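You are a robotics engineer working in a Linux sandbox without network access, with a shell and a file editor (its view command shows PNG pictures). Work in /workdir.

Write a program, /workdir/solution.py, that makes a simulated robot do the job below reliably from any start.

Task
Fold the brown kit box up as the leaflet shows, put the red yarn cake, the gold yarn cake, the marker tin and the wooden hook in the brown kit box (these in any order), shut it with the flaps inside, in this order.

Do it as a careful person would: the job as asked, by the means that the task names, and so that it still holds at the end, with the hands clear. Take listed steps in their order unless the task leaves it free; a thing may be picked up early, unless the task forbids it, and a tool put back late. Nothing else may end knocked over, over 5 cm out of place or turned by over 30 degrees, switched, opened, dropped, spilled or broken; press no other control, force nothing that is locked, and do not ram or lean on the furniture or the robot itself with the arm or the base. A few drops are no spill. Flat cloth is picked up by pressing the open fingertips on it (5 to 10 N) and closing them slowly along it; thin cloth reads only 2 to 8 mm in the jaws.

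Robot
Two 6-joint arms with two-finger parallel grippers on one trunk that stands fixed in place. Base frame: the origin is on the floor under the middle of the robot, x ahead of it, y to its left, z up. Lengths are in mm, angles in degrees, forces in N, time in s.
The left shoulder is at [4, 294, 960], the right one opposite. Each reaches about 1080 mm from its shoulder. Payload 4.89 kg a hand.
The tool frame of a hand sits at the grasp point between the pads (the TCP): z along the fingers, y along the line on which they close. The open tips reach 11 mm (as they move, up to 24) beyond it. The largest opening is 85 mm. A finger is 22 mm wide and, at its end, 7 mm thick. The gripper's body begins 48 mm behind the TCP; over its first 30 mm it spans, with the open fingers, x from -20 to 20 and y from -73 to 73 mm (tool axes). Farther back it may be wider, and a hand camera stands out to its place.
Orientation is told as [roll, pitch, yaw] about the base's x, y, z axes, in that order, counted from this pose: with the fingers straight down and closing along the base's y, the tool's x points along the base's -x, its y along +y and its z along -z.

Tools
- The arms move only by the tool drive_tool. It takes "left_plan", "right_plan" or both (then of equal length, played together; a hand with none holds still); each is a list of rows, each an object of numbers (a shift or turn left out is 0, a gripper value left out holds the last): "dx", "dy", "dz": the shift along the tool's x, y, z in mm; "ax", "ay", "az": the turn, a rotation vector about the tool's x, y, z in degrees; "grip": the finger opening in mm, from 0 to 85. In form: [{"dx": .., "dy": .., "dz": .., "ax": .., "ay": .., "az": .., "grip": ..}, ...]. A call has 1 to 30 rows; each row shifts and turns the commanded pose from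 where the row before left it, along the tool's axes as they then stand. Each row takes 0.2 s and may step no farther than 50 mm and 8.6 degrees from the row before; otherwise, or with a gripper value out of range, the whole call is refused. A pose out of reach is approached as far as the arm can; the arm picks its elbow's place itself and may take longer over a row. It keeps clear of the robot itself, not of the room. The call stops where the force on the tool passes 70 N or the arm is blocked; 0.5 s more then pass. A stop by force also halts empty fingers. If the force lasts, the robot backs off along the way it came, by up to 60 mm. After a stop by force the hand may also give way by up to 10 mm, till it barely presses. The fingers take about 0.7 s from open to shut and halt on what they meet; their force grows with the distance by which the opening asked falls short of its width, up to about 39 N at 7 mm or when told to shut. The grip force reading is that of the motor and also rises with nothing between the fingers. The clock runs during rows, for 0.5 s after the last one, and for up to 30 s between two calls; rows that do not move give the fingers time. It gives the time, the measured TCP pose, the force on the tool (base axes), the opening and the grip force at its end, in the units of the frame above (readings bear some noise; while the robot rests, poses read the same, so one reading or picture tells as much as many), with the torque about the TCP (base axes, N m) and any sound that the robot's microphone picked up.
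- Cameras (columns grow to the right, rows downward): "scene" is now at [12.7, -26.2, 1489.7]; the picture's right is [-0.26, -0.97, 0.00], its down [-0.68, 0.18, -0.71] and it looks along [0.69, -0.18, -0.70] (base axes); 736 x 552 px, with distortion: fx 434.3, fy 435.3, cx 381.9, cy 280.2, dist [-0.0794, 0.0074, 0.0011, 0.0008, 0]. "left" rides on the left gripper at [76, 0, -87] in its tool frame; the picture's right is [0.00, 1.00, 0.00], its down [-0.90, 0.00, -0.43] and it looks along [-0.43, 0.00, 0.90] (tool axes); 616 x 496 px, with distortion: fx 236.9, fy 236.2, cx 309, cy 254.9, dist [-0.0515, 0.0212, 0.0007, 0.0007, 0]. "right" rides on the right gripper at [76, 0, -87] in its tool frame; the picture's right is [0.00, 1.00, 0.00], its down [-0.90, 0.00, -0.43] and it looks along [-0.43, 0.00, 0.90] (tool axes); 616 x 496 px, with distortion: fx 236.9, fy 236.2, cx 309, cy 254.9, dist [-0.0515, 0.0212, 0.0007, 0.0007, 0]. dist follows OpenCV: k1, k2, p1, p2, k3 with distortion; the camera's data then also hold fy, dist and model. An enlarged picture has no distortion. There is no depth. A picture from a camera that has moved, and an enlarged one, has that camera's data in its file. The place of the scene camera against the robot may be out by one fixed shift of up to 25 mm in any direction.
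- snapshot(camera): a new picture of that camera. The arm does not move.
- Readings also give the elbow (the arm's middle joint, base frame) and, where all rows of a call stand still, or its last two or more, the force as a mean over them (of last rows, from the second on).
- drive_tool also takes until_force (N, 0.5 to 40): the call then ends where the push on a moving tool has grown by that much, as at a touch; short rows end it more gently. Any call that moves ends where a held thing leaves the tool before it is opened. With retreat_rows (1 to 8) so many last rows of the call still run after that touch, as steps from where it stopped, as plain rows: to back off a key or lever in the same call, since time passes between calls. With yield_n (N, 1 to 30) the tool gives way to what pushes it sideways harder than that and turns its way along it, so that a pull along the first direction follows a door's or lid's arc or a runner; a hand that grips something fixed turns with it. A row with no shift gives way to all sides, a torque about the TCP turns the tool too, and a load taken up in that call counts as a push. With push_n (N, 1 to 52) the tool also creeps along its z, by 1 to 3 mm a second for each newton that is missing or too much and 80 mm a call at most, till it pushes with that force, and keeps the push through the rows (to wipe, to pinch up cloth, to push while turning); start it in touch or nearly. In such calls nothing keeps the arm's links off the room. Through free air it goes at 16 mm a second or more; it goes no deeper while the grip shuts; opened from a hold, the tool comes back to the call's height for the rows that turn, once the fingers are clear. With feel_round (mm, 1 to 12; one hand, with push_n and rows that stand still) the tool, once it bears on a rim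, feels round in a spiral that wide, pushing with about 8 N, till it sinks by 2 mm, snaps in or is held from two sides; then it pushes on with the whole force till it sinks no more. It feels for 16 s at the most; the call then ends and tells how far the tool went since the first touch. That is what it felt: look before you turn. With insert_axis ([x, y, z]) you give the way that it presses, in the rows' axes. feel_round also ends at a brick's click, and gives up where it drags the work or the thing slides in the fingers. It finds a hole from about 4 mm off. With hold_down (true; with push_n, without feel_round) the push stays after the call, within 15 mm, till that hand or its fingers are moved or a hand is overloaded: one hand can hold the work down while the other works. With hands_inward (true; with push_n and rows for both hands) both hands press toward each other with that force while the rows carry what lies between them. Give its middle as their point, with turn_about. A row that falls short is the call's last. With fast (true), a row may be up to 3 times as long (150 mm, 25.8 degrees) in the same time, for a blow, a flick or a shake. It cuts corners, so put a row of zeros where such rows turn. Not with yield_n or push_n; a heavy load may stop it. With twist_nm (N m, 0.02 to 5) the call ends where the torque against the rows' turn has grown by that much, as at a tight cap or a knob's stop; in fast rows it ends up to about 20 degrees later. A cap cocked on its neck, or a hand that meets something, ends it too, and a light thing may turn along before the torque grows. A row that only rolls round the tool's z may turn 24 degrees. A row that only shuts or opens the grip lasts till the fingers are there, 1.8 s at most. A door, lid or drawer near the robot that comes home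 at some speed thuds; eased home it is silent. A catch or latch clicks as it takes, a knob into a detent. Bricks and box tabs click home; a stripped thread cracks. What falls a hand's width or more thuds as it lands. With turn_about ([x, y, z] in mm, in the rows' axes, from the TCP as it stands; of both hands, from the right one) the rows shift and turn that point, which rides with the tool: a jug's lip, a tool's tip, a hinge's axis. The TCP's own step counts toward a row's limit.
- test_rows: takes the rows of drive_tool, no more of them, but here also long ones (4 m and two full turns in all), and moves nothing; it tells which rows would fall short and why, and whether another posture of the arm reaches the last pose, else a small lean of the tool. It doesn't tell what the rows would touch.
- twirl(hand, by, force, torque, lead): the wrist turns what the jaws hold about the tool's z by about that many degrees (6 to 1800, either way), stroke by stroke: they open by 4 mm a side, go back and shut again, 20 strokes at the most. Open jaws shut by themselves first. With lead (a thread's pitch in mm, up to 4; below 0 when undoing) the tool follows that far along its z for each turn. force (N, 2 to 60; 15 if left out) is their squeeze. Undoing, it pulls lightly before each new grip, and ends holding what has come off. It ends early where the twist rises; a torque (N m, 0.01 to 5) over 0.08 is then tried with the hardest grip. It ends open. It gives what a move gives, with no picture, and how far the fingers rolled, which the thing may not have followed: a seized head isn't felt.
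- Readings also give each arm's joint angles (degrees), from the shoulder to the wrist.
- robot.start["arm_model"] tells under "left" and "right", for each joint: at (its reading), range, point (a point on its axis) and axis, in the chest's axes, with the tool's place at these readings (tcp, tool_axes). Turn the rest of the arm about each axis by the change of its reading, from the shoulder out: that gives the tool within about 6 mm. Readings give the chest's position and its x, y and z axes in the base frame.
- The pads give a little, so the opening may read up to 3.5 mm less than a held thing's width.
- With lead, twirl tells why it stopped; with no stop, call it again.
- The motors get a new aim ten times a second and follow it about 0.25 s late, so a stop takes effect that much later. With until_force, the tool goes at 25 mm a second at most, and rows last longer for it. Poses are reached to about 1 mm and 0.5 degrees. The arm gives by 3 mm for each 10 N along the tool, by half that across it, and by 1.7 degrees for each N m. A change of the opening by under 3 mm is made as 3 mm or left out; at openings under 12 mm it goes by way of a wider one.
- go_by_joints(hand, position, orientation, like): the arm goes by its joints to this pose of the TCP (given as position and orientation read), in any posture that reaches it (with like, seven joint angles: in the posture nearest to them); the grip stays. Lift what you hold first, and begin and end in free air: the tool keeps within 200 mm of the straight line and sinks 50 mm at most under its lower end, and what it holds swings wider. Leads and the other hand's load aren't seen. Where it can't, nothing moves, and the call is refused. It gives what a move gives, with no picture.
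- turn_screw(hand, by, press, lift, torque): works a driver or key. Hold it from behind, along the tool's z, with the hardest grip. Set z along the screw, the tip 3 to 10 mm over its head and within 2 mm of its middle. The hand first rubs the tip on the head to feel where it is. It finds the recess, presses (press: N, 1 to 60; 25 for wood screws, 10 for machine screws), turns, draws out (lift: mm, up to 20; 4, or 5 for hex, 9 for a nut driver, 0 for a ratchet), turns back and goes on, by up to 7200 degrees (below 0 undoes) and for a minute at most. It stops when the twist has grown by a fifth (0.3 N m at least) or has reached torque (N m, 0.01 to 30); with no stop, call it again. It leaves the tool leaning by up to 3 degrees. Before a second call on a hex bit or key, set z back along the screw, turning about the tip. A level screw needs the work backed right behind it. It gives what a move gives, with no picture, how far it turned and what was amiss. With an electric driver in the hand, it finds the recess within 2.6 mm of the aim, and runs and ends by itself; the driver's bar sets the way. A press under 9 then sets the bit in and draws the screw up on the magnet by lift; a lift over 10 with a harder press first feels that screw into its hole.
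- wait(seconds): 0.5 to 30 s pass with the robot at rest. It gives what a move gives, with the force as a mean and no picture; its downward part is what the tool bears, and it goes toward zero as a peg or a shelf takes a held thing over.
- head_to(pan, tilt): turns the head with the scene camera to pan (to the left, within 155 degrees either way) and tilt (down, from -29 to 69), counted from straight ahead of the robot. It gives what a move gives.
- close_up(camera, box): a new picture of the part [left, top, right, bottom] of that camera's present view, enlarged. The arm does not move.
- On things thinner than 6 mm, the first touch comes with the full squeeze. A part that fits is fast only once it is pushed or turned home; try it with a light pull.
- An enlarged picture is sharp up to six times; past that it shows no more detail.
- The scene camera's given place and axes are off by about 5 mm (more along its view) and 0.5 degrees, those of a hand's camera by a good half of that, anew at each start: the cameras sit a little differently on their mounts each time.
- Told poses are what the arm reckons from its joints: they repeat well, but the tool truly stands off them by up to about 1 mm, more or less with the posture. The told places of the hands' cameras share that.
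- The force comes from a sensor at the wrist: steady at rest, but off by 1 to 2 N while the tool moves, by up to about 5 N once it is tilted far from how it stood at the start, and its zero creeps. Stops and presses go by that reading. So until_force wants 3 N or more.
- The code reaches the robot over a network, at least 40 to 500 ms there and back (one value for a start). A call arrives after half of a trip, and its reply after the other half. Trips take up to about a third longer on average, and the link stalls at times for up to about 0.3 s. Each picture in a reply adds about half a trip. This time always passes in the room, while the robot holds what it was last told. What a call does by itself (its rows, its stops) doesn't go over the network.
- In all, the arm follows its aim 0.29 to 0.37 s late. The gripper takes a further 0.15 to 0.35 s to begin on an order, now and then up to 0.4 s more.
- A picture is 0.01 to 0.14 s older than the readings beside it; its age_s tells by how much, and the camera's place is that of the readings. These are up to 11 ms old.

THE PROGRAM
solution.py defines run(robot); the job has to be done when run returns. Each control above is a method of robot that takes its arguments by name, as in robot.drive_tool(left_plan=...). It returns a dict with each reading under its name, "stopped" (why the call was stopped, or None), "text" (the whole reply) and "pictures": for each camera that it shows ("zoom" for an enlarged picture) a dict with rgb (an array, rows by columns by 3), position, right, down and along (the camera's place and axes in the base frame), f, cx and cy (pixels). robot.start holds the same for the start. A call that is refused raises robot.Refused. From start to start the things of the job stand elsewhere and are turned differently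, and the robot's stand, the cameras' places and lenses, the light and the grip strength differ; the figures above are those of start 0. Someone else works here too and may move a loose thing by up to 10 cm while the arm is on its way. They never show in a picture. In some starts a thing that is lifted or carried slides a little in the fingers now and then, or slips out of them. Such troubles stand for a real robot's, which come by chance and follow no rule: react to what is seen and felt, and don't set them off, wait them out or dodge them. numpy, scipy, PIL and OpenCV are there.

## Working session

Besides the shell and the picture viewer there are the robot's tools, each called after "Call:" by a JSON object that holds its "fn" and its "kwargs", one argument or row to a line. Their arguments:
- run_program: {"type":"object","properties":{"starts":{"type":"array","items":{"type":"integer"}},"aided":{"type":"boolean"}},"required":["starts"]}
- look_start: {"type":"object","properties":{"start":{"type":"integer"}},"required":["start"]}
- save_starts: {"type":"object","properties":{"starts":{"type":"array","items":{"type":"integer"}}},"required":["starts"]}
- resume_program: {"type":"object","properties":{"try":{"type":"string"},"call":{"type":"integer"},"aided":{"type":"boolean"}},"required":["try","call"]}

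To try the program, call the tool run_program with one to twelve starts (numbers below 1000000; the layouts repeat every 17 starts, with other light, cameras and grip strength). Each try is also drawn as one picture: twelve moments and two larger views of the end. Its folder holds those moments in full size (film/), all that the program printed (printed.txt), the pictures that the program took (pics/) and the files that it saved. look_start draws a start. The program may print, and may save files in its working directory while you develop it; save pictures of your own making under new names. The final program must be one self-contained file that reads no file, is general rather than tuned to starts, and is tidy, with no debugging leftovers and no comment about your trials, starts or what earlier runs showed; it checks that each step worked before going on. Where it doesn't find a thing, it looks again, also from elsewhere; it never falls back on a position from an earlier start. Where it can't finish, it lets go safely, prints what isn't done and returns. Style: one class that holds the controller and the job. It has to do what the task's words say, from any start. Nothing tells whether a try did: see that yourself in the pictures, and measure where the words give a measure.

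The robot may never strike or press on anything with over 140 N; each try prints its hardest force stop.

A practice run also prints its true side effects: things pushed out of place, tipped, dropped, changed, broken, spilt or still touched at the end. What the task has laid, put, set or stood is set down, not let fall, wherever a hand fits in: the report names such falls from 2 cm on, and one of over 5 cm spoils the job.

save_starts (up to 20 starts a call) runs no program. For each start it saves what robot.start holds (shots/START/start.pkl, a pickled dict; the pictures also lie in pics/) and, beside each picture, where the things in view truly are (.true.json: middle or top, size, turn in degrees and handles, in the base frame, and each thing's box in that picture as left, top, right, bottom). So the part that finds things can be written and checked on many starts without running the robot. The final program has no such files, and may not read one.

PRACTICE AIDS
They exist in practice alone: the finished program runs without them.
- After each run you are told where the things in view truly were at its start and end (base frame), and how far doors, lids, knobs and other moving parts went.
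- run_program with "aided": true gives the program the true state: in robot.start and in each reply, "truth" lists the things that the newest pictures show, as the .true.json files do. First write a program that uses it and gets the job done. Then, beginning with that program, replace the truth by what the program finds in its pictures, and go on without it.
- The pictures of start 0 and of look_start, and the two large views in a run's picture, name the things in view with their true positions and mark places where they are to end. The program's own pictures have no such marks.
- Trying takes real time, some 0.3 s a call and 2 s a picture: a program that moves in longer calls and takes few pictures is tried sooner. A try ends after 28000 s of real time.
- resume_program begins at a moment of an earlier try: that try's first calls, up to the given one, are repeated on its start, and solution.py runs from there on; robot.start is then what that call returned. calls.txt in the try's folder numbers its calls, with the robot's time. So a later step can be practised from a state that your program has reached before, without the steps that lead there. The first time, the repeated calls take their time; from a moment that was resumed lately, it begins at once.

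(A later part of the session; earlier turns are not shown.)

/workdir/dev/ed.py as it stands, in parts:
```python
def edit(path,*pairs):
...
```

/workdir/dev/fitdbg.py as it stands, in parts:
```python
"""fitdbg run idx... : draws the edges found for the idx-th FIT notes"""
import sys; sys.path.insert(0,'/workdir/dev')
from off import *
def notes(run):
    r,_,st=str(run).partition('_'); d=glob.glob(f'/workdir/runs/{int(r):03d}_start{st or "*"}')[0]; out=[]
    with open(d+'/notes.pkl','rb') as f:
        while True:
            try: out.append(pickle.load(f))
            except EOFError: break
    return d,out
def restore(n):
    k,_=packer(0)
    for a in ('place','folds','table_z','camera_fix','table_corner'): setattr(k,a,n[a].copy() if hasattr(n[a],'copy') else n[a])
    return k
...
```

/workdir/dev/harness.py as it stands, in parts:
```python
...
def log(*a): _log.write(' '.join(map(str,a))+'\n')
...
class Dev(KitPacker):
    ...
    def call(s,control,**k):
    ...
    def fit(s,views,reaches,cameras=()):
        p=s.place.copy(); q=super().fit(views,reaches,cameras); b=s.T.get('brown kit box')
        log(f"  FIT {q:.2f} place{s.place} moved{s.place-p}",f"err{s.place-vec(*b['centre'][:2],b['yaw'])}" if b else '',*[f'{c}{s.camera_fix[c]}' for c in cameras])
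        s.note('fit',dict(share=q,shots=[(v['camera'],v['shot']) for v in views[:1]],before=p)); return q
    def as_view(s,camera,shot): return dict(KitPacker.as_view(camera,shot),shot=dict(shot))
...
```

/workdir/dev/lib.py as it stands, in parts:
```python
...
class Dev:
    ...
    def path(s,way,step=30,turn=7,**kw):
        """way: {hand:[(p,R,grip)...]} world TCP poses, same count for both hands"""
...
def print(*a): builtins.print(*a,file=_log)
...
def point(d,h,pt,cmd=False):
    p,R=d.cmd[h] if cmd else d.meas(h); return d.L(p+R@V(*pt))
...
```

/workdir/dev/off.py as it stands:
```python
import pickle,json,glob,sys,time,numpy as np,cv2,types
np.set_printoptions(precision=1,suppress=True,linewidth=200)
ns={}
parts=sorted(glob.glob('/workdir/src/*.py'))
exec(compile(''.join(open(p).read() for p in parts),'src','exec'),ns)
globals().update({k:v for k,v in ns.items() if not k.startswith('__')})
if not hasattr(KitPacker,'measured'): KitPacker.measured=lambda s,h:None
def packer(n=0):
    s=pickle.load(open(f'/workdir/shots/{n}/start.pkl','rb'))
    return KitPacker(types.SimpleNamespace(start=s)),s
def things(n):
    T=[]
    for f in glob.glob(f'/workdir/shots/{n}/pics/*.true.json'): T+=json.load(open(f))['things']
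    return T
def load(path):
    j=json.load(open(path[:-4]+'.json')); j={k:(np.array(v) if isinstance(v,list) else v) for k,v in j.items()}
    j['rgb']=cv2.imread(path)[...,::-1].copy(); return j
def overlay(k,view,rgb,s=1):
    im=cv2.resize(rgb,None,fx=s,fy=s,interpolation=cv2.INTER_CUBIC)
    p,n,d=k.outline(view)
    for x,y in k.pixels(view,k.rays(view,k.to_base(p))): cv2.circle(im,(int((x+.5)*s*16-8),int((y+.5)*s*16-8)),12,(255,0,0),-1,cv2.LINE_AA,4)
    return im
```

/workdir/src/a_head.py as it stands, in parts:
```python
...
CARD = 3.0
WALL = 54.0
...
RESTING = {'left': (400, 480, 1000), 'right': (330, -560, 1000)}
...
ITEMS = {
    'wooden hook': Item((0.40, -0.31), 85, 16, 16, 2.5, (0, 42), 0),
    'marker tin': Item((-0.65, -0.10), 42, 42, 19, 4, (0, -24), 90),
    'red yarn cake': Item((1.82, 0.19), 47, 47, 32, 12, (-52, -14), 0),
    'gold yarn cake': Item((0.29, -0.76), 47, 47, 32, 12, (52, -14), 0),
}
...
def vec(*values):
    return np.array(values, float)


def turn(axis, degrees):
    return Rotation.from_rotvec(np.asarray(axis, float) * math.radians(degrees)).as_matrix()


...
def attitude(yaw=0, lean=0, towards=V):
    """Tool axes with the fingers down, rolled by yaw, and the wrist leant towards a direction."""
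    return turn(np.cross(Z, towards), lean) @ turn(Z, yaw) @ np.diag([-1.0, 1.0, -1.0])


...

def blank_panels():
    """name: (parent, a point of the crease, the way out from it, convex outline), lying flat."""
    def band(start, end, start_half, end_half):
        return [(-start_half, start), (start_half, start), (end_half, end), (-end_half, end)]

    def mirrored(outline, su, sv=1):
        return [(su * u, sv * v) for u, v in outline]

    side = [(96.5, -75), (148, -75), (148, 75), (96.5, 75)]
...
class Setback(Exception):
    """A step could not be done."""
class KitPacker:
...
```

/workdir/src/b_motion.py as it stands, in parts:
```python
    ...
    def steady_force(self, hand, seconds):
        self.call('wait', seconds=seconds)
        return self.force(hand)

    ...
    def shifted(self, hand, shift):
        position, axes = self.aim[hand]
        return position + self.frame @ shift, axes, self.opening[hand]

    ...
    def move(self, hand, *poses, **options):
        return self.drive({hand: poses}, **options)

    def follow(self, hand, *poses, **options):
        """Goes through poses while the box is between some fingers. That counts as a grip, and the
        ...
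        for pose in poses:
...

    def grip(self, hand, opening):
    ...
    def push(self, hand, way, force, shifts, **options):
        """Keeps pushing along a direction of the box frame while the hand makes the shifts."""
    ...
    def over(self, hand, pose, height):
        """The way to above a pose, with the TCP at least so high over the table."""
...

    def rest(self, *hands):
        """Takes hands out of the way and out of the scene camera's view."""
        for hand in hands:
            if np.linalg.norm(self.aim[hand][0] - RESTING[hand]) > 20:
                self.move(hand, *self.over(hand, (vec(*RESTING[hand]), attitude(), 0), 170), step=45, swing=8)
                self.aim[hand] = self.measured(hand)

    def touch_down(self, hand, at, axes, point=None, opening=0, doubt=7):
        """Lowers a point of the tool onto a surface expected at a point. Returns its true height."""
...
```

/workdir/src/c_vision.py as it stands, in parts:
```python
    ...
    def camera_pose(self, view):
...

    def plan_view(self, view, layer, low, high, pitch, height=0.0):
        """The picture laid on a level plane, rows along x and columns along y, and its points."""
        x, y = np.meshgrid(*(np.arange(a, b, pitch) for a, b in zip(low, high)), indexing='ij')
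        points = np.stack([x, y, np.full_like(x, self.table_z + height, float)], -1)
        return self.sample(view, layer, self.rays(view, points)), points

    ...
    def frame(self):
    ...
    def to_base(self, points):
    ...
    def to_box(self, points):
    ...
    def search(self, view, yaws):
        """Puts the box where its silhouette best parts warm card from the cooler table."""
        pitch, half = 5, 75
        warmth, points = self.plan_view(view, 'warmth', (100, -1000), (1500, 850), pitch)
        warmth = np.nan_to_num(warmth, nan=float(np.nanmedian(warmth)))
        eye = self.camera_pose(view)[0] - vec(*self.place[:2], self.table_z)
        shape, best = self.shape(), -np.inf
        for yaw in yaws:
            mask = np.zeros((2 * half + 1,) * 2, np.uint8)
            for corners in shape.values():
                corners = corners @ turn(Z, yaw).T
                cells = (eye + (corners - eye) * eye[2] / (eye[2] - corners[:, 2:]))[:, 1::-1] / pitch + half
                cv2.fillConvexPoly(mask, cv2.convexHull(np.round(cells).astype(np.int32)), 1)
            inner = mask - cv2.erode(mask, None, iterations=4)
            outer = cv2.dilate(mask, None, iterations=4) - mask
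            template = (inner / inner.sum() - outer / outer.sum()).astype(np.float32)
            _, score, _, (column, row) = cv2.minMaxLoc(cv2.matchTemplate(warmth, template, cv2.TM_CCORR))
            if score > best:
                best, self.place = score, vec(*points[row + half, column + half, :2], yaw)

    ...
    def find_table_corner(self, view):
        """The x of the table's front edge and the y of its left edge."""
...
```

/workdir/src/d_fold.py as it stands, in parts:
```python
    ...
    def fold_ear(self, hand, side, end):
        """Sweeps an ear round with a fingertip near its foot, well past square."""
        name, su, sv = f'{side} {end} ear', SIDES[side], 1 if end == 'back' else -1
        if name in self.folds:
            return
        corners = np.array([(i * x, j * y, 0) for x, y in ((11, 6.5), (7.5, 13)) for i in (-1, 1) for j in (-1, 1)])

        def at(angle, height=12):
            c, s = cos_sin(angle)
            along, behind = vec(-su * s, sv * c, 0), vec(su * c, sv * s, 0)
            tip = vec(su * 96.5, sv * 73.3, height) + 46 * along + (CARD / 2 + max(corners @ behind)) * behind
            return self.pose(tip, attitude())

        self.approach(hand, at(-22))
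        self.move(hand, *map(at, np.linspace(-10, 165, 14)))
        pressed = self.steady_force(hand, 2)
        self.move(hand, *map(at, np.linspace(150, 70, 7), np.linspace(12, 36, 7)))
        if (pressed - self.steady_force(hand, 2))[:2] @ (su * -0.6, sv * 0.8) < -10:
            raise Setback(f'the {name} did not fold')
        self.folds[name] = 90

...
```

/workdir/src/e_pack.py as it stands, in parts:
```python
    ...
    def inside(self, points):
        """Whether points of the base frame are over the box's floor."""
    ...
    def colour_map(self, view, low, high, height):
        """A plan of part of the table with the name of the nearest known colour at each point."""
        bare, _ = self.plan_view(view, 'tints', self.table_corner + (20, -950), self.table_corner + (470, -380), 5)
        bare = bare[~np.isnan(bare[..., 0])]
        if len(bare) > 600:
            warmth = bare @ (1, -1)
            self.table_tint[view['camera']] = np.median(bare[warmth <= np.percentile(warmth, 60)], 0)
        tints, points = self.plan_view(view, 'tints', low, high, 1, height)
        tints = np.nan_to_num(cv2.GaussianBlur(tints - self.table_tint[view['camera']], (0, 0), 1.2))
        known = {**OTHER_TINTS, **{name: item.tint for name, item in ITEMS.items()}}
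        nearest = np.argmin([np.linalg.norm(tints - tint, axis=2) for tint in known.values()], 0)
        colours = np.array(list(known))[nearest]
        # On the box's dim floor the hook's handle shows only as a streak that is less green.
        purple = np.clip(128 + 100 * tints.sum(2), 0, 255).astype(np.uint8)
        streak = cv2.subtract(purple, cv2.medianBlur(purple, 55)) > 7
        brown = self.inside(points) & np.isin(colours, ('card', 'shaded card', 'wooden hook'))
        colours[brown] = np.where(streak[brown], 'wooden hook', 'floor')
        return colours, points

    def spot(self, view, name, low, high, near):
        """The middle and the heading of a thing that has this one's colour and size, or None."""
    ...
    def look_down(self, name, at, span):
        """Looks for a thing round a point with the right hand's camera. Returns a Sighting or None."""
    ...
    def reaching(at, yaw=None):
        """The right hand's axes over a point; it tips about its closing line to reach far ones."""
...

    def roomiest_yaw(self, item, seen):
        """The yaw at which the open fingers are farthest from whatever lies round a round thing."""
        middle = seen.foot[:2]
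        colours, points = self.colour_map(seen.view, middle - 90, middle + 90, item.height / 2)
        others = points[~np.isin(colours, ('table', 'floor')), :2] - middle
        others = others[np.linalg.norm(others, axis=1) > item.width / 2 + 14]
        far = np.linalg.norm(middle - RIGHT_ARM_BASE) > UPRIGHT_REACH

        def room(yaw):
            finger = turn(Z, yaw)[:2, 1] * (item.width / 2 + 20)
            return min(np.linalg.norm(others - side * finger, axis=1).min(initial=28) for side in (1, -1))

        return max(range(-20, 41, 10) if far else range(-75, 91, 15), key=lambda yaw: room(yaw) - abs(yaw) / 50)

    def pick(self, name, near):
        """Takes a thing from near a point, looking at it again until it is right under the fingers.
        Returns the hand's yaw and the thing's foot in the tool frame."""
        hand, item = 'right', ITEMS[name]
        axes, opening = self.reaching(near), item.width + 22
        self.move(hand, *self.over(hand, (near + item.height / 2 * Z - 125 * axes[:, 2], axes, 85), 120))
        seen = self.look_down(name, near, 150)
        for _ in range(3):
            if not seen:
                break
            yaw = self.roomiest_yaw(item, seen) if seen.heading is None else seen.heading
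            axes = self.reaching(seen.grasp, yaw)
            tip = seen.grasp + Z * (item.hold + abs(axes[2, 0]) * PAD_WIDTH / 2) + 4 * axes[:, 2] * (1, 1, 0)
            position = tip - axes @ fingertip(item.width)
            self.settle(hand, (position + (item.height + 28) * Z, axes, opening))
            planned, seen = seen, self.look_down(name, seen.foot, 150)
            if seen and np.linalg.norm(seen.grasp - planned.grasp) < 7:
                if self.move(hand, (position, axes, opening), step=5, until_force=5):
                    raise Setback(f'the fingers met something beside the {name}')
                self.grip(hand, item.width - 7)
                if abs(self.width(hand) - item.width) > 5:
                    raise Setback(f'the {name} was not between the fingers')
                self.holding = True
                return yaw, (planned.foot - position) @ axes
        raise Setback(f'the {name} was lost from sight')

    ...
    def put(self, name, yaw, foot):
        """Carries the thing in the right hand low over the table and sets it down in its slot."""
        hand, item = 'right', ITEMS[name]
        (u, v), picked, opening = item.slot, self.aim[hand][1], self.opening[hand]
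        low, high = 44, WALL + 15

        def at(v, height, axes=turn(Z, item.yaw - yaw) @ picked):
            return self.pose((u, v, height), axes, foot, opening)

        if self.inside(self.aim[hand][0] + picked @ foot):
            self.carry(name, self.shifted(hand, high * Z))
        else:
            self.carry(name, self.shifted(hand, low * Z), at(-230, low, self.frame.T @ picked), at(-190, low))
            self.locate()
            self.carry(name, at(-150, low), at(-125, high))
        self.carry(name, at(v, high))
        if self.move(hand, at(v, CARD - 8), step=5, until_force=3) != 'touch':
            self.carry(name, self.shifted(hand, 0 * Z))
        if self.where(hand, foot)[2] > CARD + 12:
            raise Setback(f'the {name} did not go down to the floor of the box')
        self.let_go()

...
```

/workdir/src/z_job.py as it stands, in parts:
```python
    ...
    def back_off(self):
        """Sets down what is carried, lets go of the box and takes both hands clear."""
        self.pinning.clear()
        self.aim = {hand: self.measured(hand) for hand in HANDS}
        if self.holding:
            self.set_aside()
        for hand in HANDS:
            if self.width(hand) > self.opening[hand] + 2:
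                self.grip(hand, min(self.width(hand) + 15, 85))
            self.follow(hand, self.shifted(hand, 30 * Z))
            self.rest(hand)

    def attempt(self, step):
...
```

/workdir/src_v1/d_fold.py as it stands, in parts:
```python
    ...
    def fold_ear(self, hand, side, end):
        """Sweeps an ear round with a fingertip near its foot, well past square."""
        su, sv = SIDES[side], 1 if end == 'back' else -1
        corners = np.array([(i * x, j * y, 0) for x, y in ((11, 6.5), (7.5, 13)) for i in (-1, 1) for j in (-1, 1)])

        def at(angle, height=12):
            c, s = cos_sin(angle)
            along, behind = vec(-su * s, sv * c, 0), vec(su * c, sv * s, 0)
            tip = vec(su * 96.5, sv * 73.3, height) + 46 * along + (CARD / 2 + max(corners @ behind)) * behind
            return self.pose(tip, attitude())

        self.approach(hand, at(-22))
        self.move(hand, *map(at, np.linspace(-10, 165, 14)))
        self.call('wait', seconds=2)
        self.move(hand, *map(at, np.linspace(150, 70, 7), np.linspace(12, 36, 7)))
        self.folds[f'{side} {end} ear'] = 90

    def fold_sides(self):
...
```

View /workdir/pics/sheet.png

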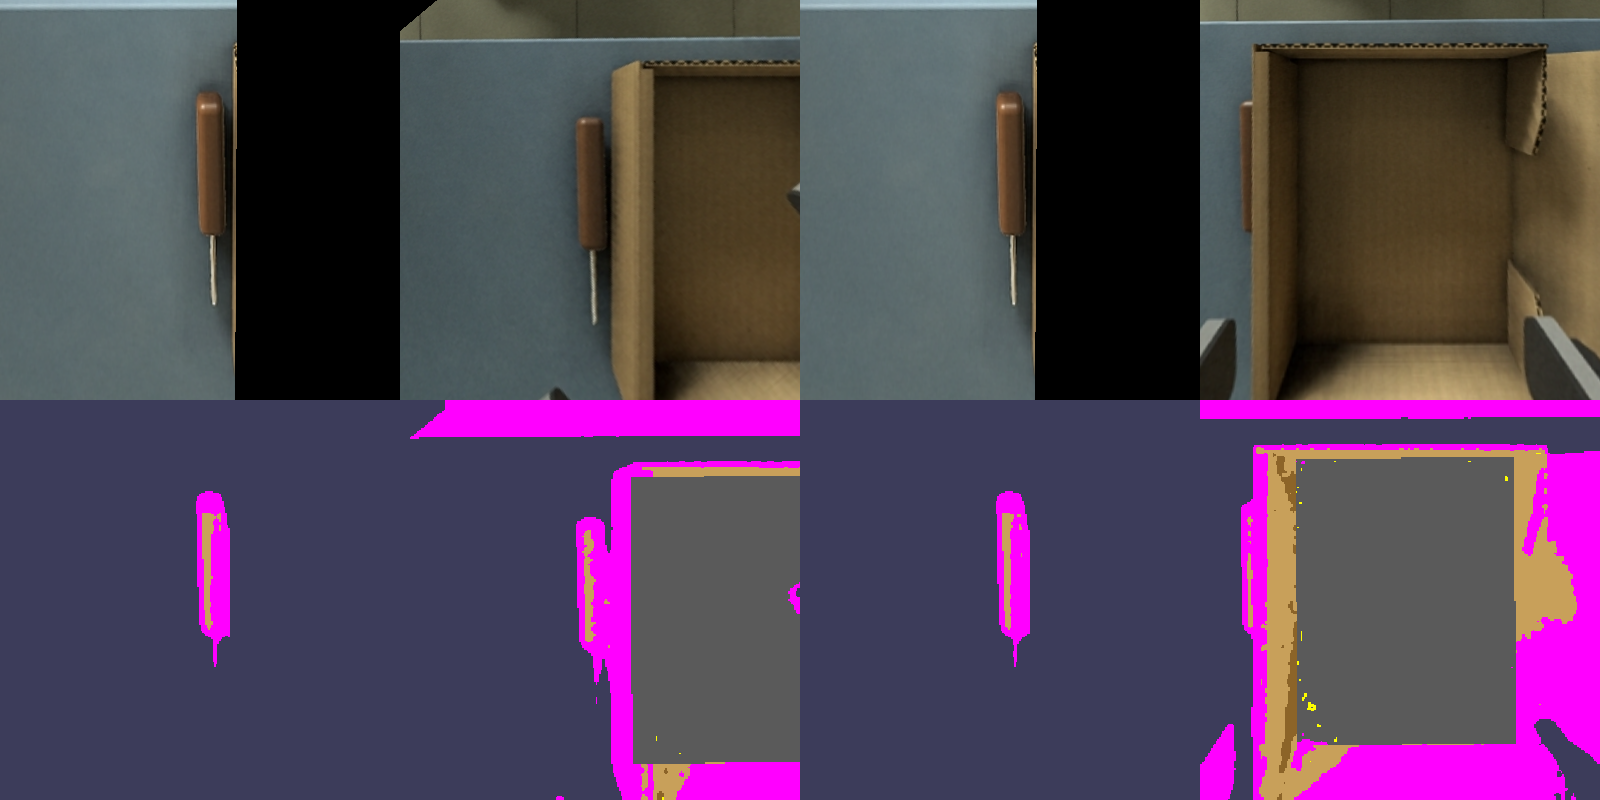

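```bash
cd /workdir && ls dev shots | tr '\n' ' '; cat > /tmp/e1.py <<'EOF'
import sys; sys.path.insert(0,'/workdir/dev')
from ed import edit
edit('src/c_vision.py',
("""    def plan_view(self, view, layer""",
"""    def cast(self, view, points, height=0.0):
        \"\"\"Where points of the base frame seem to lie on a level plane, in x and y.\"\"\"
        eye = self.camera_pose(view)[0]
        return (eye + (points - eye) * (eye[2] - self.table_z - height) / (eye[2] - points[:, 2:]))[:, :2]

    def plan_view(self, view, layer"""),
("""        eye = self.camera_pose(view)[0] - vec(*self.place[:2], self.table_z)
        shape, best = self.shape(), -np.inf
""","""        middle, shape, best = self.to_base(0 * U), self.shape(), -np.inf
"""),
("""                corners = corners @ turn(Z, yaw).T
                cells = (eye + (corners - eye) * eye[2] / (eye[2] - corners[:, 2:]))[:, 1::-1] / pitch + half
                cv2.fillConvexPoly(mask, cv2.convexHull(np.round(cells).astype(np.int32)), 1)
""","""                fill(mask, (self.cast(view, middle + corners @ turn(Z, yaw).T) - middle[:2]) / pitch + half)
"""))
edit('src/a_head.py',
("""def blank_panels():""","""def fill(mask, cells):
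    \"\"\"Sets a mask within the hull of some (row, column) places.\"\"\"
    cv2.fillConvexPoly(mask, cv2.convexHull(np.round(cells[:, ::-1]).astype(np.int32)), 1)


def blank_panels():"""))
edit('src/e_pack.py',
(("        # On the box's dim floor","        return colours, points"),
"""        # The hook's handle is the brown that is not the box. On the box's dim floor it shows only as
        # a streak that is less green.
        walls = np.zeros(colours.shape, np.uint8)
        for corners in self.shape().values():
            if WALL / 2 < corners[:, 2].max() < WALL + 10:
                fill(walls, self.cast(view, self.to_base(corners), height) - points[0, 0, :2])
        purple = np.clip(128 + 100 * tints.sum(2), 0, 255).astype(np.uint8)
        streak = cv2.subtract(purple, cv2.medianBlur(purple, 55)) > 7
        brown = np.isin(colours, ('card', 'shaded card', 'wooden hook'))
        colours[brown] = 'wooden hook'
        colours[brown & self.inside(points) & ~streak] = 'floor'
        colours[brown & (cv2.dilate(walls, None, iterations=2) > 0)] = 'card'
"""),
("""            yaw = self.roomiest_yaw(item, seen) if""","""            if seen.heading is not None:
                self.draw_off_wall(item, seen)
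            yaw = self.roomiest_yaw(item, seen) if"""),
("""    def pick(self, name, near):""","""    def draw_off_wall(self, item, seen):
        \"\"\"Draws a long thing away by its top if it lies too near the front wall to be gripped.\"\"\"
        u, v, z = self.to_box(seen.grasp)
        away, gap = np.sign(v + 73), abs(v + 73) - 5
        if abs(u) > 120 or gap > 48:
            return False
        self.touch_down('right', vec(u, -73 + away * (5 + max(gap, 17)), z + item.height), attitude(90))
        self.push('right', -Z, 6, [0 * V] * 2 + [away * 4 * V] * round((70 - gap) / 4))
        self.move('right', self.shifted('right', 70 * Z))
        return True

    def pick(self, name, near):"""),
("low, high = 44, WALL + 15","low, high = 44, WALL + 19"),
("> CARD + 12:","> CARD + 15:"))
edit('src/d_fold.py',
(("        pressed = self.steady_force(hand, 2)\n","        self.folds[name] = 90"),
"""        self.call('wait', seconds=2)
        self.move(hand, *map(at, np.linspace(150, 70, 7), np.linspace(12, 36, 7)))
        self.touch_down(hand, vec(su * 72, sv * 73.3, WALL - 1), attitude())
"""),
("""well past square.\"\"\"""","""well past square, then feels for
        its top edge where that should now be.\"\"\""""))
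EOF
python3 /tmp/e1.py; cat dev/fitdbg.py | head -30
```

```text
dev: e1.py e10.py e11.py e12.py e13.py e2.py e3.py e4.py e5.py e6.py e7.py e8.py e9.py ed.py fitdbg.py harness.py lib.py off.py spotdbg.py stats.py t1.py top.py v2.py x1.py x2.py  shots: 0 1 10 11 12 13 14 15 16 2 3 4 5 6 7 8 9 """fitdbg run idx... : draws the edges found for the idx-th FIT notes"""
import sys; sys.path.insert(0,'/workdir/dev')
from off import *
def notes(run):
    r,_,st=str(run).partition('_'); d=glob.glob(f'/workdir/runs/{int(r):03d}_start{st or "*"}')[0]; out=[]
    with open(d+'/notes.pkl','rb') as f:
        while True:
            try: out.append(pickle.load(f))
            except EOFError: break
    return d,out
def restore(n):
    k,_=packer(0)
    for a in ('place','folds','table_z','camera_fix','table_corner'): setattr(k,a,n[a].copy() if hasattr(n[a],'copy') else n[a])
    return k
def picof(d,n):
    fs=sorted(glob.glob(d+'/pics/*_zoom.png')+glob.glob(d+'/pics/*_scene.png'))
    return fs
if __name__=='__main__':
    d,N=notes(sys.argv[1])
    for i,n in enumerate(N): print(i,n['n'],n['who'],round(n['share'],2))
    print([f.split('/')[-1] for f in picof(d,None)])
```

```bash
cd /workdir && cat > /tmp/e2.py <<'EOF'
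import sys; sys.path.insert(0,'/workdir/dev')
from ed import edit
edit('src/e_pack.py',
("""            if seen.heading is not None:
                self.draw_off_wall(item, seen)
""","""            if seen.heading is not None and self.draw_off_wall(item, seen):
                seen = self.hover(name, seen.foot)
                continue
"""),
("""        hand, item = 'right', ITEMS[name]
        axes, opening = self.reaching(near), item.width + 22
        self.move(hand, *self.over(hand, (near + item.height / 2 * Z - 125 * axes[:, 2], axes, 85), 120))
        seen = self.look_down(name, near, 150)
        for _ in range(3):
""","""        hand, item = 'right', ITEMS[name]
        seen, opening = self.hover(name, near), item.width + 22
        for _ in range(4):
"""),
("""    def roomiest_yaw(""","""    def hover(self, name, near):
        \"\"\"Looks for a thing from close above a point.\"\"\"
        axes = self.reaching(near)
        self.move('right', *self.over('right', (near + ITEMS[name].height / 2 * Z - 125 * axes[:, 2], axes, 85), 120))
        return self.look_down(name, near, 150)

    def roomiest_yaw("""))
edit('src/b_motion.py',
("""    def rest(self, *hands):""","""    def at_rest(self, hand):
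        return np.linalg.norm(self.aim[hand][0] - RESTING[hand]) < 20

    def rest(self, *hands):"""),
("if np.linalg.norm(self.aim[hand][0] - RESTING[hand]) > 20:","if not self.at_rest(hand):"))
edit('src/z_job.py',
("""            self.follow(hand, self.shifted(hand, 30 * Z))
            self.rest(hand)
""","""            if not self.at_rest(hand):
                self.follow(hand, self.shifted(hand, 30 * Z))
                self.rest(hand)
"""))
EOF
python3 /tmp/e2.py; cat > dev/regress.py <<'EOF'
"""regress run... : spot again on all noted pictures; prints what differs from the logged result"""
import sys,re; sys.path.insert(0,'/workdir/dev')
from fitdbg import *
for run in sys.argv[1:]:
  d,N=notes(run); o=''
  L=[l for l in open(d+'/log.txt') if l.startswith('  SPOT')]; S=[n for n in N if n['kind']=='spot']
  for n,l in zip(S,L):
        k=restore(n); k.table_tint={c:t.copy() for c,t in n.get('table_tint',k.table_tint).items()}; cam,shot=n['shots'][0]; v=k.as_view(cam,shot); name,low,high,near=n['args']
        r=k.spot(v,name,low,high,near); m=re.search(r'\[\s*(\S+)\s+([^\s\]]+)\s*\]',l); old=np.array(m.groups(),float) if m else None
        if (r is None)!=(old is None) or r and np.linalg.norm(r[0][:2]-old)>1:
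            o+=f"\n   {n['n']} {cam} {name[:4]}: "+(f"{k.to_box(r[0])[:2].round()}h{r[1]:.0f}" if r else 'NONE')+' was '+('NONE' if old is None else str(k.to_box(vec(*old,0))[:2].round()))
  print(run,len(S),o)
EOF
python3 dev/regress.py 49_5 49_6 49_7 49_8 46_3 46_4 2>&1 | head -60
```

```text
49_5 19 
   319 scene wood: [-23. -91.]h2 was [-12. -88.]
   322 right wood: [-20. -93.]h2 was NONE
   327 scene wood: [-23. -92.]h2 was NONE
   328 scene wood: [-22. -91.]h2 was NONE
   334 right wood: [-20. -93.]h3 was NONE
   352 scene wood: [-22. -92.]h3 was [-11. -88.]
   355 right wood: [-21. -93.]h2 was NONE
   360 scene wood: [-23. -92.]h2 was [-12. -88.]
   363 right wood: [-22. -93.]h2 was NONE
   368 scene wood: [-23. -92.]h2 was [-12. -88.]
   371 right wood: [-21. -93.]h2 was NONE
49_6 16 
49_7 22 
49_8 17 
46_3 14 
   264 right mark: [  9. -29.]h-11 was NONE
   327 right wood: [-19.  37.]h0 was NONE
46_4 12 
   262 right mark: [  4. -25.]h-16 was NONE
   316 right wood: [30. 40.]h0 was NONE
```

```bash
cd /workdir && ./mk 49_5 wooden --last wooden
```

```text
049_start5 call 296
```

Call:
{"fn": "resume_program", "kwargs": {
  "try": "049_start5",
  "call": 318,
  "aided": true
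}}

```text
start 5: the program ran to its end; ended at 711 s after 33 calls; force stops 0; side effects: none; picture: runs/050_start5/film.png
truly, at the start (base frame, mm): brown kit box middle [712.0, -63.0, 741.0], turned -29.0 degrees; yarn cake middle [938.0, -336.0, 756.0], turned 137.0 degrees; brown kit box inside top [713.0, -61.0, 743.0], turned -29.0 degrees; yarn cake middle [637.0, -393.0, 756.0], turned 40.0 degrees; marker tin middle [921.0, -228.0, 749.0], turned -149.0 degrees; wooden hook middle [754.0, -342.0, 748.0], turned -19.0 degrees; brown kit box left side middle [606.0, -3.0, 741.0], turned to 0.0 degrees (shut 90.0, open 0.0); brown kit box left back ear middle [655.0, 86.0, 741.0], turned to 0.0 degrees (shut 90.0, open 0.0); brown kit box left front ear middle [556.0, -93.0, 741.0], turned to -0.0 degrees (shut 90.0, open 0.0); brown kit box left lid wing middle [714.0, 168.0, 741.0], turned to 0.0 degrees (shut 90.0, open 0.0); brown kit box back wall middle [762.0, 26.0, 741.0], turned to -0.0 degrees (shut 90.0, open 0.0); brown kit box inner wall middle [634.0, -202.0, 741.0], turned to -0.0 degrees (shut 90.0, open 0.0); brown kit box wall top middle [648.0, -177.0, 741.0], turned to -0.0 degrees (shut 90.0, open 0.0); brown kit box front wall middle [662.0, -152.0, 741.0], turned to -0.0 degrees (shut 90.0, open 0.0); brown kit box lid middle [809.0, 111.0, 741.0], turned to 0.0 degrees (shut 90.0, open 0.0); crown band middle [686.0, -645.0, 774.0], turned -90.0 degrees
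truly, at the end (base frame, mm): brown kit box middle [670.0, 159.0, 741.0], turned 0.0 degrees; yarn cake middle [938.0, -336.0, 756.0], turned 137.0 degrees; brown kit box inside top [670.0, 161.0, 743.0], turned 0.0 degrees; yarn cake middle [637.0, -393.0, 756.0], turned 40.0 degrees; marker tin middle [921.0, -228.0, 749.0], turned -149.0 degrees; wooden hook middle [665.0, 201.0, 751.0], turned 0.0 degrees; brown kit box wall top middle [670.0, 86.0, 792.0], turned to 93.5 degrees (shut 90.0, open 0.0); brown kit box inner wall middle [670.0, 90.0, 767.0], turned to 85.7 degrees (shut 90.0, open 0.0); brown kit box front wall middle [670.0, 83.0, 767.0], turned to 89.5 degrees (shut 90.0, open 0.0); brown kit box left front ear middle [602.0, 86.0, 767.0], turned to 89.6 degrees (shut 90.0, open 0.0); brown kit box right front ear middle [737.0, 85.0, 767.0], turned to 89.6 degrees (shut 90.0, open 0.0); brown kit box left side middle [573.0, 160.0, 767.0], turned to 89.6 degrees (shut 90.0, open 0.0); brown kit box right side middle [767.0, 159.0, 767.0], turned to 89.6 degrees (shut 90.0, open 0.0); brown kit box left back ear middle [602.0, 232.0, 767.0], turned to 91.4 degrees (shut 90.0, open 0.0); brown kit box right back ear middle [739.0, 232.0, 767.0], turned to 90.1 degrees (shut 90.0, open 0.0); brown kit box back wall middle [671.0, 255.0, 759.0], turned to 41.6 degrees (shut 90.0, open 0.0)
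truly, parts that move: brown kit box left side turns from 90 (shut) to 0 (open) degrees: 0 at the start, 0 to 141.9 on the way, 89.6 at the end; brown kit box left back ear turns from 90 (shut) to 0 (open) degrees: 0 at the start, -15.7 to 163.4 on the way, 91.4 at the end; brown kit box left front ear turns from 90 (shut) to 0 (open) degrees: -0 at the start, -15.8 to 161.8 on the way, 89.6 at the end; brown kit box left lid wing turns from 90 (shut) to 0 (open) degrees: 0 at the start, 0 to 170.9 on the way, 97.9 at the end; brown kit box back wall turns from 90 (shut) to 0 (open) degrees: -0 at the start, -0.1 to 90.5 on the way, 41.6 at the end; brown kit box inner wall turns from 90 (shut) to 0 (open) degrees: -0 at the start, -0 to 109.5 on the way, 85.7 at the end; brown kit box wall top turns from 90 (shut) to 0 (open) degrees: -0 at the start, -0.1 to 98.8 on the way, 93.5 at the end; brown kit box front wall turns from 90 (shut) to 0 (open) degrees: -0 at the start, -0 to 92.2 on the way, 89.5 at the end
The box is folded, packed and shut.
```

```bash
cd /workdir && ./pr 50_5 | cut -c1-160 | head -48
```

```text
runs/050_start5
297 picture snapshot
== wooden call 297 t=658 LS=88 LF=90 LB=92 RS=88 RF=90 RB=90 IW=87 WT=92 FW=89 FL=62 LW=98 RW=98 LID=5 BW=42
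298 picture<close_up close_up
 SPOT scene wooden hook [646.8 67.1] box[-22.8 -91.8] h3 err[-23.2 0.1] yaw1.0
299 hover<pick R[-18.3 -94.2 131.2] F[-0. -0.4 -0.1] g85
300 look_down<hover wait L[0.4 0.4 0.] R[-0.1 0. -0.2]
301 picture<look_down snapshot
 SPOT right wooden hook [648.4 65.8] box[-21.1 -93.] h2 err[-21.6 -1.2] yaw1.0
302 approach<touch_down R[-3.1 -96.9 92.7] F[0.1 0.4 -0.1]
303 settle<approach R[-2.9 -97. 24.5] F[0.3 0.9 -0.6]
304 settle<approach R[-7.8 -95.3 23.4] F[0.8 -0.2 0.]
305 touch_down<draw_off_wall R[-7.6 -95.2 16.] F[0.1 -0.1 -0.1] STOP touch
306 push<draw_off_wall R[-7.9 -150.1 15.9] F[0.4 2.8 4.7] hook[0. -146. 8.]y1
307 draw_off_wall<pick R[-8.4 -151.1 82.1] F[0.1 1. -1.2]
308 hover<pick R[4.9 -91.8 120.1] F[0.3 0.5 -0.3] g85
309 look_down<hover wait L[-0.2 0.3 -0.2] R[0.5 0.2 -0.8]
310 picture<look_down snapshot
 SPOT right wooden hook [647.4 10.9] box[-22.4 -148.] h2 err[-22.6 -2.1] yaw1.0
311 settle<pick R[-9.4 -147.6 46.6] F[0.1 1.5 -0.9] g38
312 settle<pick R[-9. -147.7 48.3] F[0.1 0.7 -1.2] g38
313 look_down<pick wait L[0.2 0.2 -0.2] R[0.2 0.5 -1.1]
314 picture<look_down snapshot
 SPOT right wooden hook [646.8 11.1] box[-23. -147.7] h1 err[-23.2 -1.9] yaw1.0
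315 pick<pack R[-8.8 -147.3 4.3] F[0.2 0.4 -0.2] g38
316 grip<pick R[-8.8 -147.3 2.4] F[0.2 0.3 -0.3] g17
317 carry<put R[-9.2 -147.6 46.2] F[0.4 1.2 -1.3] g17 hook[0. -147. 52.]y2
318 carry<put R[-13.1 -229.3 46.] F[0.4 0.8 -1.1] g17 hook[-3. -229. 52.]y2
319 carry<put R[-13.9 -189.4 45.9] F[0.2 -0.1 -1.2] g17 hook[-4. -189. 52.]y0
320 picture<close_up close_up
 FIT 0.75 place[669.1 159.2 0.4] moved[0.1 0.3 0.1] err[-0.9 0.2 0.4]
321 carry<put R[-13. -149.5 46.2] F[0.1 -0.1 -0.5] g17 hook[-4. -149. 52.]y0
322 carry<put R[-13.9 -124.7 74.4] F[0.7 -0. -1.2] g17 hook[-5. -124. 80.]y0
323 carry<put R[-13.2 42.2 74.4] F[0.6 0.2 -1.5] g17 hook[-4. 43. 80.]y0
324 put<pack R[-12.8 42. 5.3] F[0.1 0.8 0.5] g17 STOP touch hook[-4. 42. 11.]y0
325 grip<let_go R[-12.8 41.9 6.1] F[-0.2 0.8 -0.6] g27
326 let_go<put R[-12.7 42. 76.5] F[0.2 0.4 -1.4] g27
327 look_into_box<pack R[0.5 -9.9 124.8] F[0.2 0.9 -1.1] g85
328 look_down<look_into_box wait L[0.3 0.4 -0.1] R[0.6 1. -1.2]
329 picture<look_down snapshot
 SPOT right wooden hook [643.3 200.6] box[-25.4 41.5] h0 err[-21.7 -0.4] yaw0.0
== end call 329 t=711 LS=88 LF=90 LB=92 RS=88 RF=90 RB=90 IW=87 WT=92 FW=89 FL=62 LW=98 RW=98 LID=5 BW=42
```

```bash
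cd /workdir && cat > dev/x3.py <<'EOF'
_carry=KitPacker.carry
DROP={'wooden hook':(0,-55),'marker tin':(60,-44),'red yarn cake':(-66,-40)}
def carry(s,name,*poses):
    p=poses[-1]; u,v,z=s.to_box(p[0])
    if name in DROP and v>-60 and z>60:
        du,dv=np.subtract(DROP.pop(name),ITEMS[name].slot)
        s.move('right',(p[0]+s.frame@vec(du,dv,0),p[1],p[2])); s.grip('right',ITEMS[name].width+15); s.call('wait',seconds=1); s.holding=False
        raise Setback('test drop')
    _carry(s,name,*poses)
Dev.carry=carry
EOF
./mk 49_6 wooden --extra x3.py
```

```text
049_start6 call 281
```

Call:
{"fn": "resume_program", "kwargs": {
  "try": "049_start6",
  "call": 281,
  "aided": true
}}

```text
start 6: the program ran to its end; ended at 769 s after 65 calls; force stops 0; side effects: none; picture: runs/051_start6/film.png
truly, at the start (base frame, mm): brown kit box middle [768.0, -53.0, 741.0], turned -4.0 degrees; yarn cake middle [612.0, -308.0, 756.0], turned -72.0 degrees; brown kit box inside top [768.0, -51.0, 743.0], turned -4.0 degrees; yarn cake middle [903.0, -375.0, 756.0], turned 109.0 degrees; marker tin middle [777.0, -304.0, 749.0], turned -22.0 degrees; wooden hook middle [745.0, -465.0, 748.0], turned 100.0 degrees; brown kit box left back ear middle [653.0, 56.0, 741.0], turned to 0.0 degrees (shut 90.0, open 0.0); brown kit box left side middle [646.0, -45.0, 741.0], turned to 0.0 degrees (shut 90.0, open 0.0); brown kit box left lid wing middle [669.0, 156.0, 741.0], turned to 0.0 degrees (shut 90.0, open 0.0); brown kit box back wall middle [774.0, 49.0, 741.0], turned to -0.0 degrees (shut 90.0, open 0.0); brown kit box left front ear middle [639.0, -147.0, 741.0], turned to -0.0 degrees (shut 90.0, open 0.0); brown kit box lid middle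 [780.0, 146.0, 741.0], turned to 0.0 degrees (shut 90.0, open 0.0); brown kit box inner wall middle [758.0, -212.0, 741.0], turned to -0.0 degrees (shut 90.0, open 0.0); brown kit box lid flap middle [786.0, 238.0, 741.0], turned to 0.0 degrees (shut 90.0, open 0.0); brown kit box front wall middle [761.0, -155.0, 741.0], turned to -0.0 degrees (shut 90.0, open 0.0); crown band middle [686.0, -745.0, 774.0], turned -90.0 degrees
truly, at the end (base frame, mm): brown kit box middle [672.0, 60.0, 741.0], turned -1.0 degrees; yarn cake middle [612.0, -308.0, 756.0], turned -72.0 degrees; brown kit box inside top [672.0, 62.0, 743.0], turned -1.0 degrees; yarn cake middle [903.0, -375.0, 756.0], turned 109.0 degrees; marker tin middle [777.0, -304.0, 749.0], turned -22.0 degrees; wooden hook middle [672.0, 6.0, 751.0], turned 179.0 degrees; leaflet middle [1098.0, -85.0, 873.0], turned -85.0 degrees; brown kit box right side middle [769.0, 59.0, 767.0], turned to 89.7 degrees (shut 90.0, open 0.0); brown kit box left lid wing middle [586.0, 212.0, 844.0], turned to 99.1 degrees (shut 90.0, open 0.0); brown kit box lid flap middle [675.0, 263.0, 902.0], turned to 61.0 degrees (shut 90.0, open 0.0); brown kit box right back ear middle [742.0, 132.0, 767.0], turned to 91.2 degrees (shut 90.0, open 0.0); brown kit box wall top middle [671.0, -14.0, 792.0], turned to 93.9 degrees (shut 90.0, open 0.0); brown kit box right lid wing middle [764.0, 209.0, 844.0], turned to 98.5 degrees (shut 90.0, open 0.0); brown kit box front wall middle [671.0, -17.0, 767.0], turned to 89.5 degrees (shut 90.0, open 0.0); brown kit box inner wall middle [672.0, -10.0, 767.0], turned to 85.3 degrees (shut 90.0, open 0.0); brown kit box lid middle [675.0, 222.0, 829.0], turned to 5.8 degrees (shut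 90.0, open 0.0)
truly, parts that move: brown kit box left back ear turns from 90 (shut) to 0 (open) degrees: 0 at the start, -14.5 to 162.9 on the way, 91.9 at the end; brown kit box left side turns from 90 (shut) to 0 (open) degrees: 0 at the start, -0.1 to 141.6 on the way, 89.7 at the end; brown kit box left lid wing turns from 90 (shut) to 0 (open) degrees: 0 at the start, 0 to 171.7 on the way, 99.1 at the end; brown kit box back wall turns from 90 (shut) to 0 (open) degrees: -0 at the start, -0.7 to 90.5 on the way, 42.1 at the end; brown kit box left front ear turns from 90 (shut) to 0 (open) degrees: -0 at the start, -14.5 to 161.1 on the way, 89.6 at the end; brown kit box lid turns from 90 (shut) to 0 (open) degrees: 0 at the start, -0.2 to 18.1 on the way, 5.8 at the end; brown kit box inner wall turns from 90 (shut) to 0 (open) degrees: -0 at the start, -0 to 109 on the way, 85.3 at the end; brown kit box lid flap turns from 90 (shut) to 0 (open) degrees: 0 at the start, 0 to 111.1 on the way, 61 at the end
wooden setback: test drop
wooden setback: the wooden hook was lost from sight
wooden setback: the wooden hook was lost from sight
wooden setback: the wooden hook was lost from sight
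wooden setback: the wooden hook was lost from sight
wooden setback: the wooden hook was lost from sight
Stopped, as the wooden hook was lost from sight. Not done: put the wooden hook in; put the marker tin in; put the red yarn cake in; put the gold yarn cake in; shut the lid with the flaps inside.
```

```bash
cd /workdir && ./pr 51_6 | cut -c1-160 | sed -n '14,42p'; python3 - <<'EOF'
import sys; sys.path.insert(0,'/workdir/dev')
from fitdbg import *
d,N=notes('51_6'); print([(n['n'],n['who']) for n in N if n['kind']=='spot'])
EOF
```

```text
 SPOT right wooden hook [748.7 -494.4] box[82.1 -552.4] h-80 err[3.7 -29.4] yaw100.0
291 pick<pack R[80.9 -536. 4.4] F[0.5 0.8 0.9] g38
292 grip<pick R[80.9 -536. 2.6] F[0.4 0.9 0.8] g16
293 carry<carry R[80.7 -536.1 46.] F[0.7 0.6 0.6] g16 hook[79. -523. 52.]y99
294 carry<carry R[2.2 -242.4 46.3] F[0.4 0.8 0.1] g16 hook[0. -230. 52.]y99
295 carry<carry R[13.2 -189.9 46.1] F[0.6 0.4 1.] g16 hook[1. -189. 52.]y179
296 picture<close_up close_up
 FIT 0.91 place[671.8 58.9 -0.6] moved[-0.2 0.1 -0.] err[-0.2 -1.1 0.4]
297 carry<carry R[13.4 -149.7 45.7] F[0.6 0.7 0.5] g16 hook[2. -148. 52.]y179
298 carry<carry R[13.5 -125. 75.4] F[0.8 0.4 0.3] g16 hook[1. -124. 81.]y179
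299 carry<put R[13.4 -54.8 75.2] F[0.3 0.3 0.7] g16 hook[1. -53. 81.]y179
300 grip<carry R[13.4 -54.9 76.6] F[0.6 0.1 1.] g31 hook[1. -53. 11.]y179
301 carry<put wait L[-1.6 0.1 -1.] R[0.5 0.3 0.8]
SETBACK test drop
302 back_off<attempt R[13.5 -54.8 107.] F[0.3 0.4 0.6] g31
303 rest<back_off R[-334.3 -622.6 237.2] F[0.6 0.7 0.6]
304 picture<close_up close_up
 SPOT scene wooden hook 
305 picture<close_up close_up
 SPOT scene wooden hook [1094.6 -30.5] box[423.6 -85.2] h-3 err[422.6 -36.5] yaw179.0
306 hover<pick R[345.6 -126.2 115.9] F[-2.3 0.8 0.8] g85
307 hover<pick R[367.1 -109.9 110.9] F[-1.8 1.2 0.9] g85
308 look_down<hover wait L[-1.6 -0.8 -0.7] R[-1.9 1.2 1.2]
309 picture<look_down snapshot
 SPOT right wooden hook 
SETBACK the wooden hook was lost from sight
310 back_off<attempt R[366.9 -110. 121.4] F[-2.1 1.3 0.8] g85
311 rest<back_off R[-334.8 -624.5 214.2] F[0.8 0.5 0.7]
312 rest<find_item R[-336.4 -622.5 236.3] F[0.2 0.5 0.7]
[(283, 'spot<find_item'), (286, 'spot<look_down'), (290, 'spot<look_down'), (304, 'spot<find_item'), (305, 'spot<find_item'), (309, 'spot<look_down'), (313, 'spot<find_item'), (314, 'spot<find_item'), (318, 'spot<look_down'), (321, 'spot<find_item'), (322, 'spot<find_item'), (326, 'spot<look_down'), (330, 'spot<find_item'), (331, 'spot<find_item'), (335, 'spot<look_down'), (339, 'spot<find_item'), (340, 'spot<find_item'), (344, 'spot<look_down')]
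```

```bash
cd /workdir && cat dev/stats.py | head -30; python3 - <<'EOF'
import sys; sys.path.insert(0,'/workdir/dev')
from off import *
for n in range(17):
    k,s=packer(n); v=k.as_view('scene',s['pictures']['scene']); k.overview=v
    k.search(v,range(-180,180,4)); q=k.fit([v],(20,10,5),['scene']); c=k.find_table_corner(v)
    T={}
    for t in things(n): T[(t['name'],round(t['centre'][0]))]=t
    o=f'{n} c{c.round()} '
    for (nm,_),t in sorted(T.items()):
        if nm in('leaflet','yarn cake','marker tin','wooden hook'): o+=f" {nm[:4]}{(np.array(t['centre'][:2])-c).round().astype(int)}"+(f"y{t['yaw']:.0f}s{t.get('size')}" if nm=='leaflet' else '')
    print(o)
EOF
python3 dev/spotdbg.py 51_6 309 >/dev/null; ls runs/051_start6/pics | head -20
```

```text
import pickle,json,glob,numpy as np,cv2
np.set_printoptions(precision=2,suppress=True,linewidth=200)
tiles=[]
for n in range(17):
    s=pickle.load(open(f'shots/{n}/start.pkl','rb')); row=[]
    for cam in ('scene','right'):
        im=s['pictures'][cam]['rgb']; f=glob.glob(f'shots/{n}/pics/*{cam}.true.json')[0]
        j=json.load(open(f)); L=j if isinstance(j,list) else j['things']
        L=[t for t in L if t['name'] in('yarn cake','marker tin','wooden hook') and 'box' in t]; L.sort(key=lambda t:t['name'])
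        for t in (L+[None]*4)[:4]:
            if t is None: row.append(np.zeros((110,110,3),'u1')); continue
            b=[v for k,v in t.items() if isinstance(v,list) and len(v)==4][0]; c=((b[0]+b[2])/2,(b[1]+b[3])/2); w=int(max(b[2]-b[0],b[3]-b[1])*1.3)
            row.append(cv2.resize(cv2.getRectSubPix(im,(w,w),c),(110,110)))
    tiles.append(np.hstack(row))
tiles.append(tiles[0]*0)
cv2.imwrite('pics/items.png',np.hstack([np.vstack(tiles[:9]),np.vstack(tiles[9:])])[...,::-1])
print(sorted({t['name'] for t in (j if isinstance(j,list) else j['things'])}))
330_zoom.json
330_zoom.png
331_scene.json
331_scene.png
332_zoom.json
332_zoom.png
335_right.json
335_right.png
339_right.json
339_right.png
345_zoom.json
345_zoom.png
354_zoom.json
354_zoom.png
355_zoom.json
355_zoom.png
359_right.json
359_right.png
363_zoom.json
363_zoom.pngTraceback (most recent call last):
  File "<stdin>", line 7, in <module>
KeyError: 'centre'
```

```bash
cd /workdir && python3 - <<'EOF'
import sys; sys.path.insert(0,'/workdir/dev')
from off import *
print([t for t in things(0) if t['name']=='leaflet'][:1])
for n in range(17):
    k,s=packer(n); v=k.as_view('scene',s['pictures']['scene']); k.overview=v
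    k.search(v,range(-180,180,4)); q=k.fit([v],(20,10,5),['scene']); c=k.find_table_corner(v)
    T={}
    for t in things(n):
        if t['name'] in('leaflet','yarn cake','marker tin','wooden hook'):
            t['c']=t.get('centre') or t.get('middle'); T[(t['name'],round(t['c'][0]))]=t
    o=f'{n} c{c.round()} '
    for (nm,_),t in sorted(T.items()):
        o+=f" {nm[:4]}{(np.array(t['c'][:2])-c).round().astype(int)}"+(f"y{t.get('yaw',t.get('turn'))}" if nm=='leaflet' else '')
    print(o)
EOF
```

```text
[]
0 c[542. 291.]  mark[ 308 -760] wood[ 219 -522] yarn[ 101 -665] yarn[ 163 -756]
1 c[549. 361.]  mark[ 212 -661] wood[ 165 -721] yarn[ 118 -584] yarn[ 332 -669]
2 c[593. 365.]  mark[  94 -656] wood[ 115 -846] yarn[ 227 -670] yarn[ 405 -642]
3 c[571. 346.]  mark[ 321 -654] wood[ 215 -713] yarn[ 123 -582] yarn[ 297 -746]
4 c[544. 245.]  mark[  73 -750] wood[ 263 -773] yarn[ 112 -640] yarn[ 171 -717]
5 c[562. 387.]  mark[ 359 -615] wood[ 192 -729] yarn[  75 -780] yarn[ 376 -723]
6 c[553. 310.]  mark[ 224 -614] wood[ 192 -775] yarn[  59 -618] yarn[ 350 -685]
7 c[618. 343.]  mark[  56 -665] wood[ 285 -773] yarn[ 159 -836] yarn[ 189 -680]
8 c[601. 286.]  mark[ 285 -711] wood[ 204 -792] yarn[  89 -774] yarn[  98 -635]
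9 c[542. 404.]  mark[  95 -770] wood[ 305 -741] yarn[ 171 -819] yarn[ 270 -646]
10 c[547. 396.]  mark[  86 -688] wood[ 177 -773] yarn[ 257 -597] yarn[ 327 -735]
11 c[603. 370.]  mark[ 273 -861] wood[ 108 -815] yarn[ 116 -572] yarn[ 190 -597]
12 c[618. 344.]  mark[  44 -768] wood[ 276 -823] yarn[  52 -682] yarn[ 161 -595]
13 c[566. 262.]  mark[  52 -699] wood[ 279 -725] yarn[ 218 -710] yarn[ 226 -852]
14 c[555. 363.]  mark[ 138 -763] wood[  99 -869] yarn[ 236 -755] yarn[ 360 -619]
15 c[556. 353.]  mark[ 448 -654] wood[ 166 -848] yarn[  93 -713] yarn[ 196 -642]
16 c[546. 360.]  mark[ 275 -731] wood[ 155 -860] yarn[ 147 -641] yarn[ 169 -764]
```

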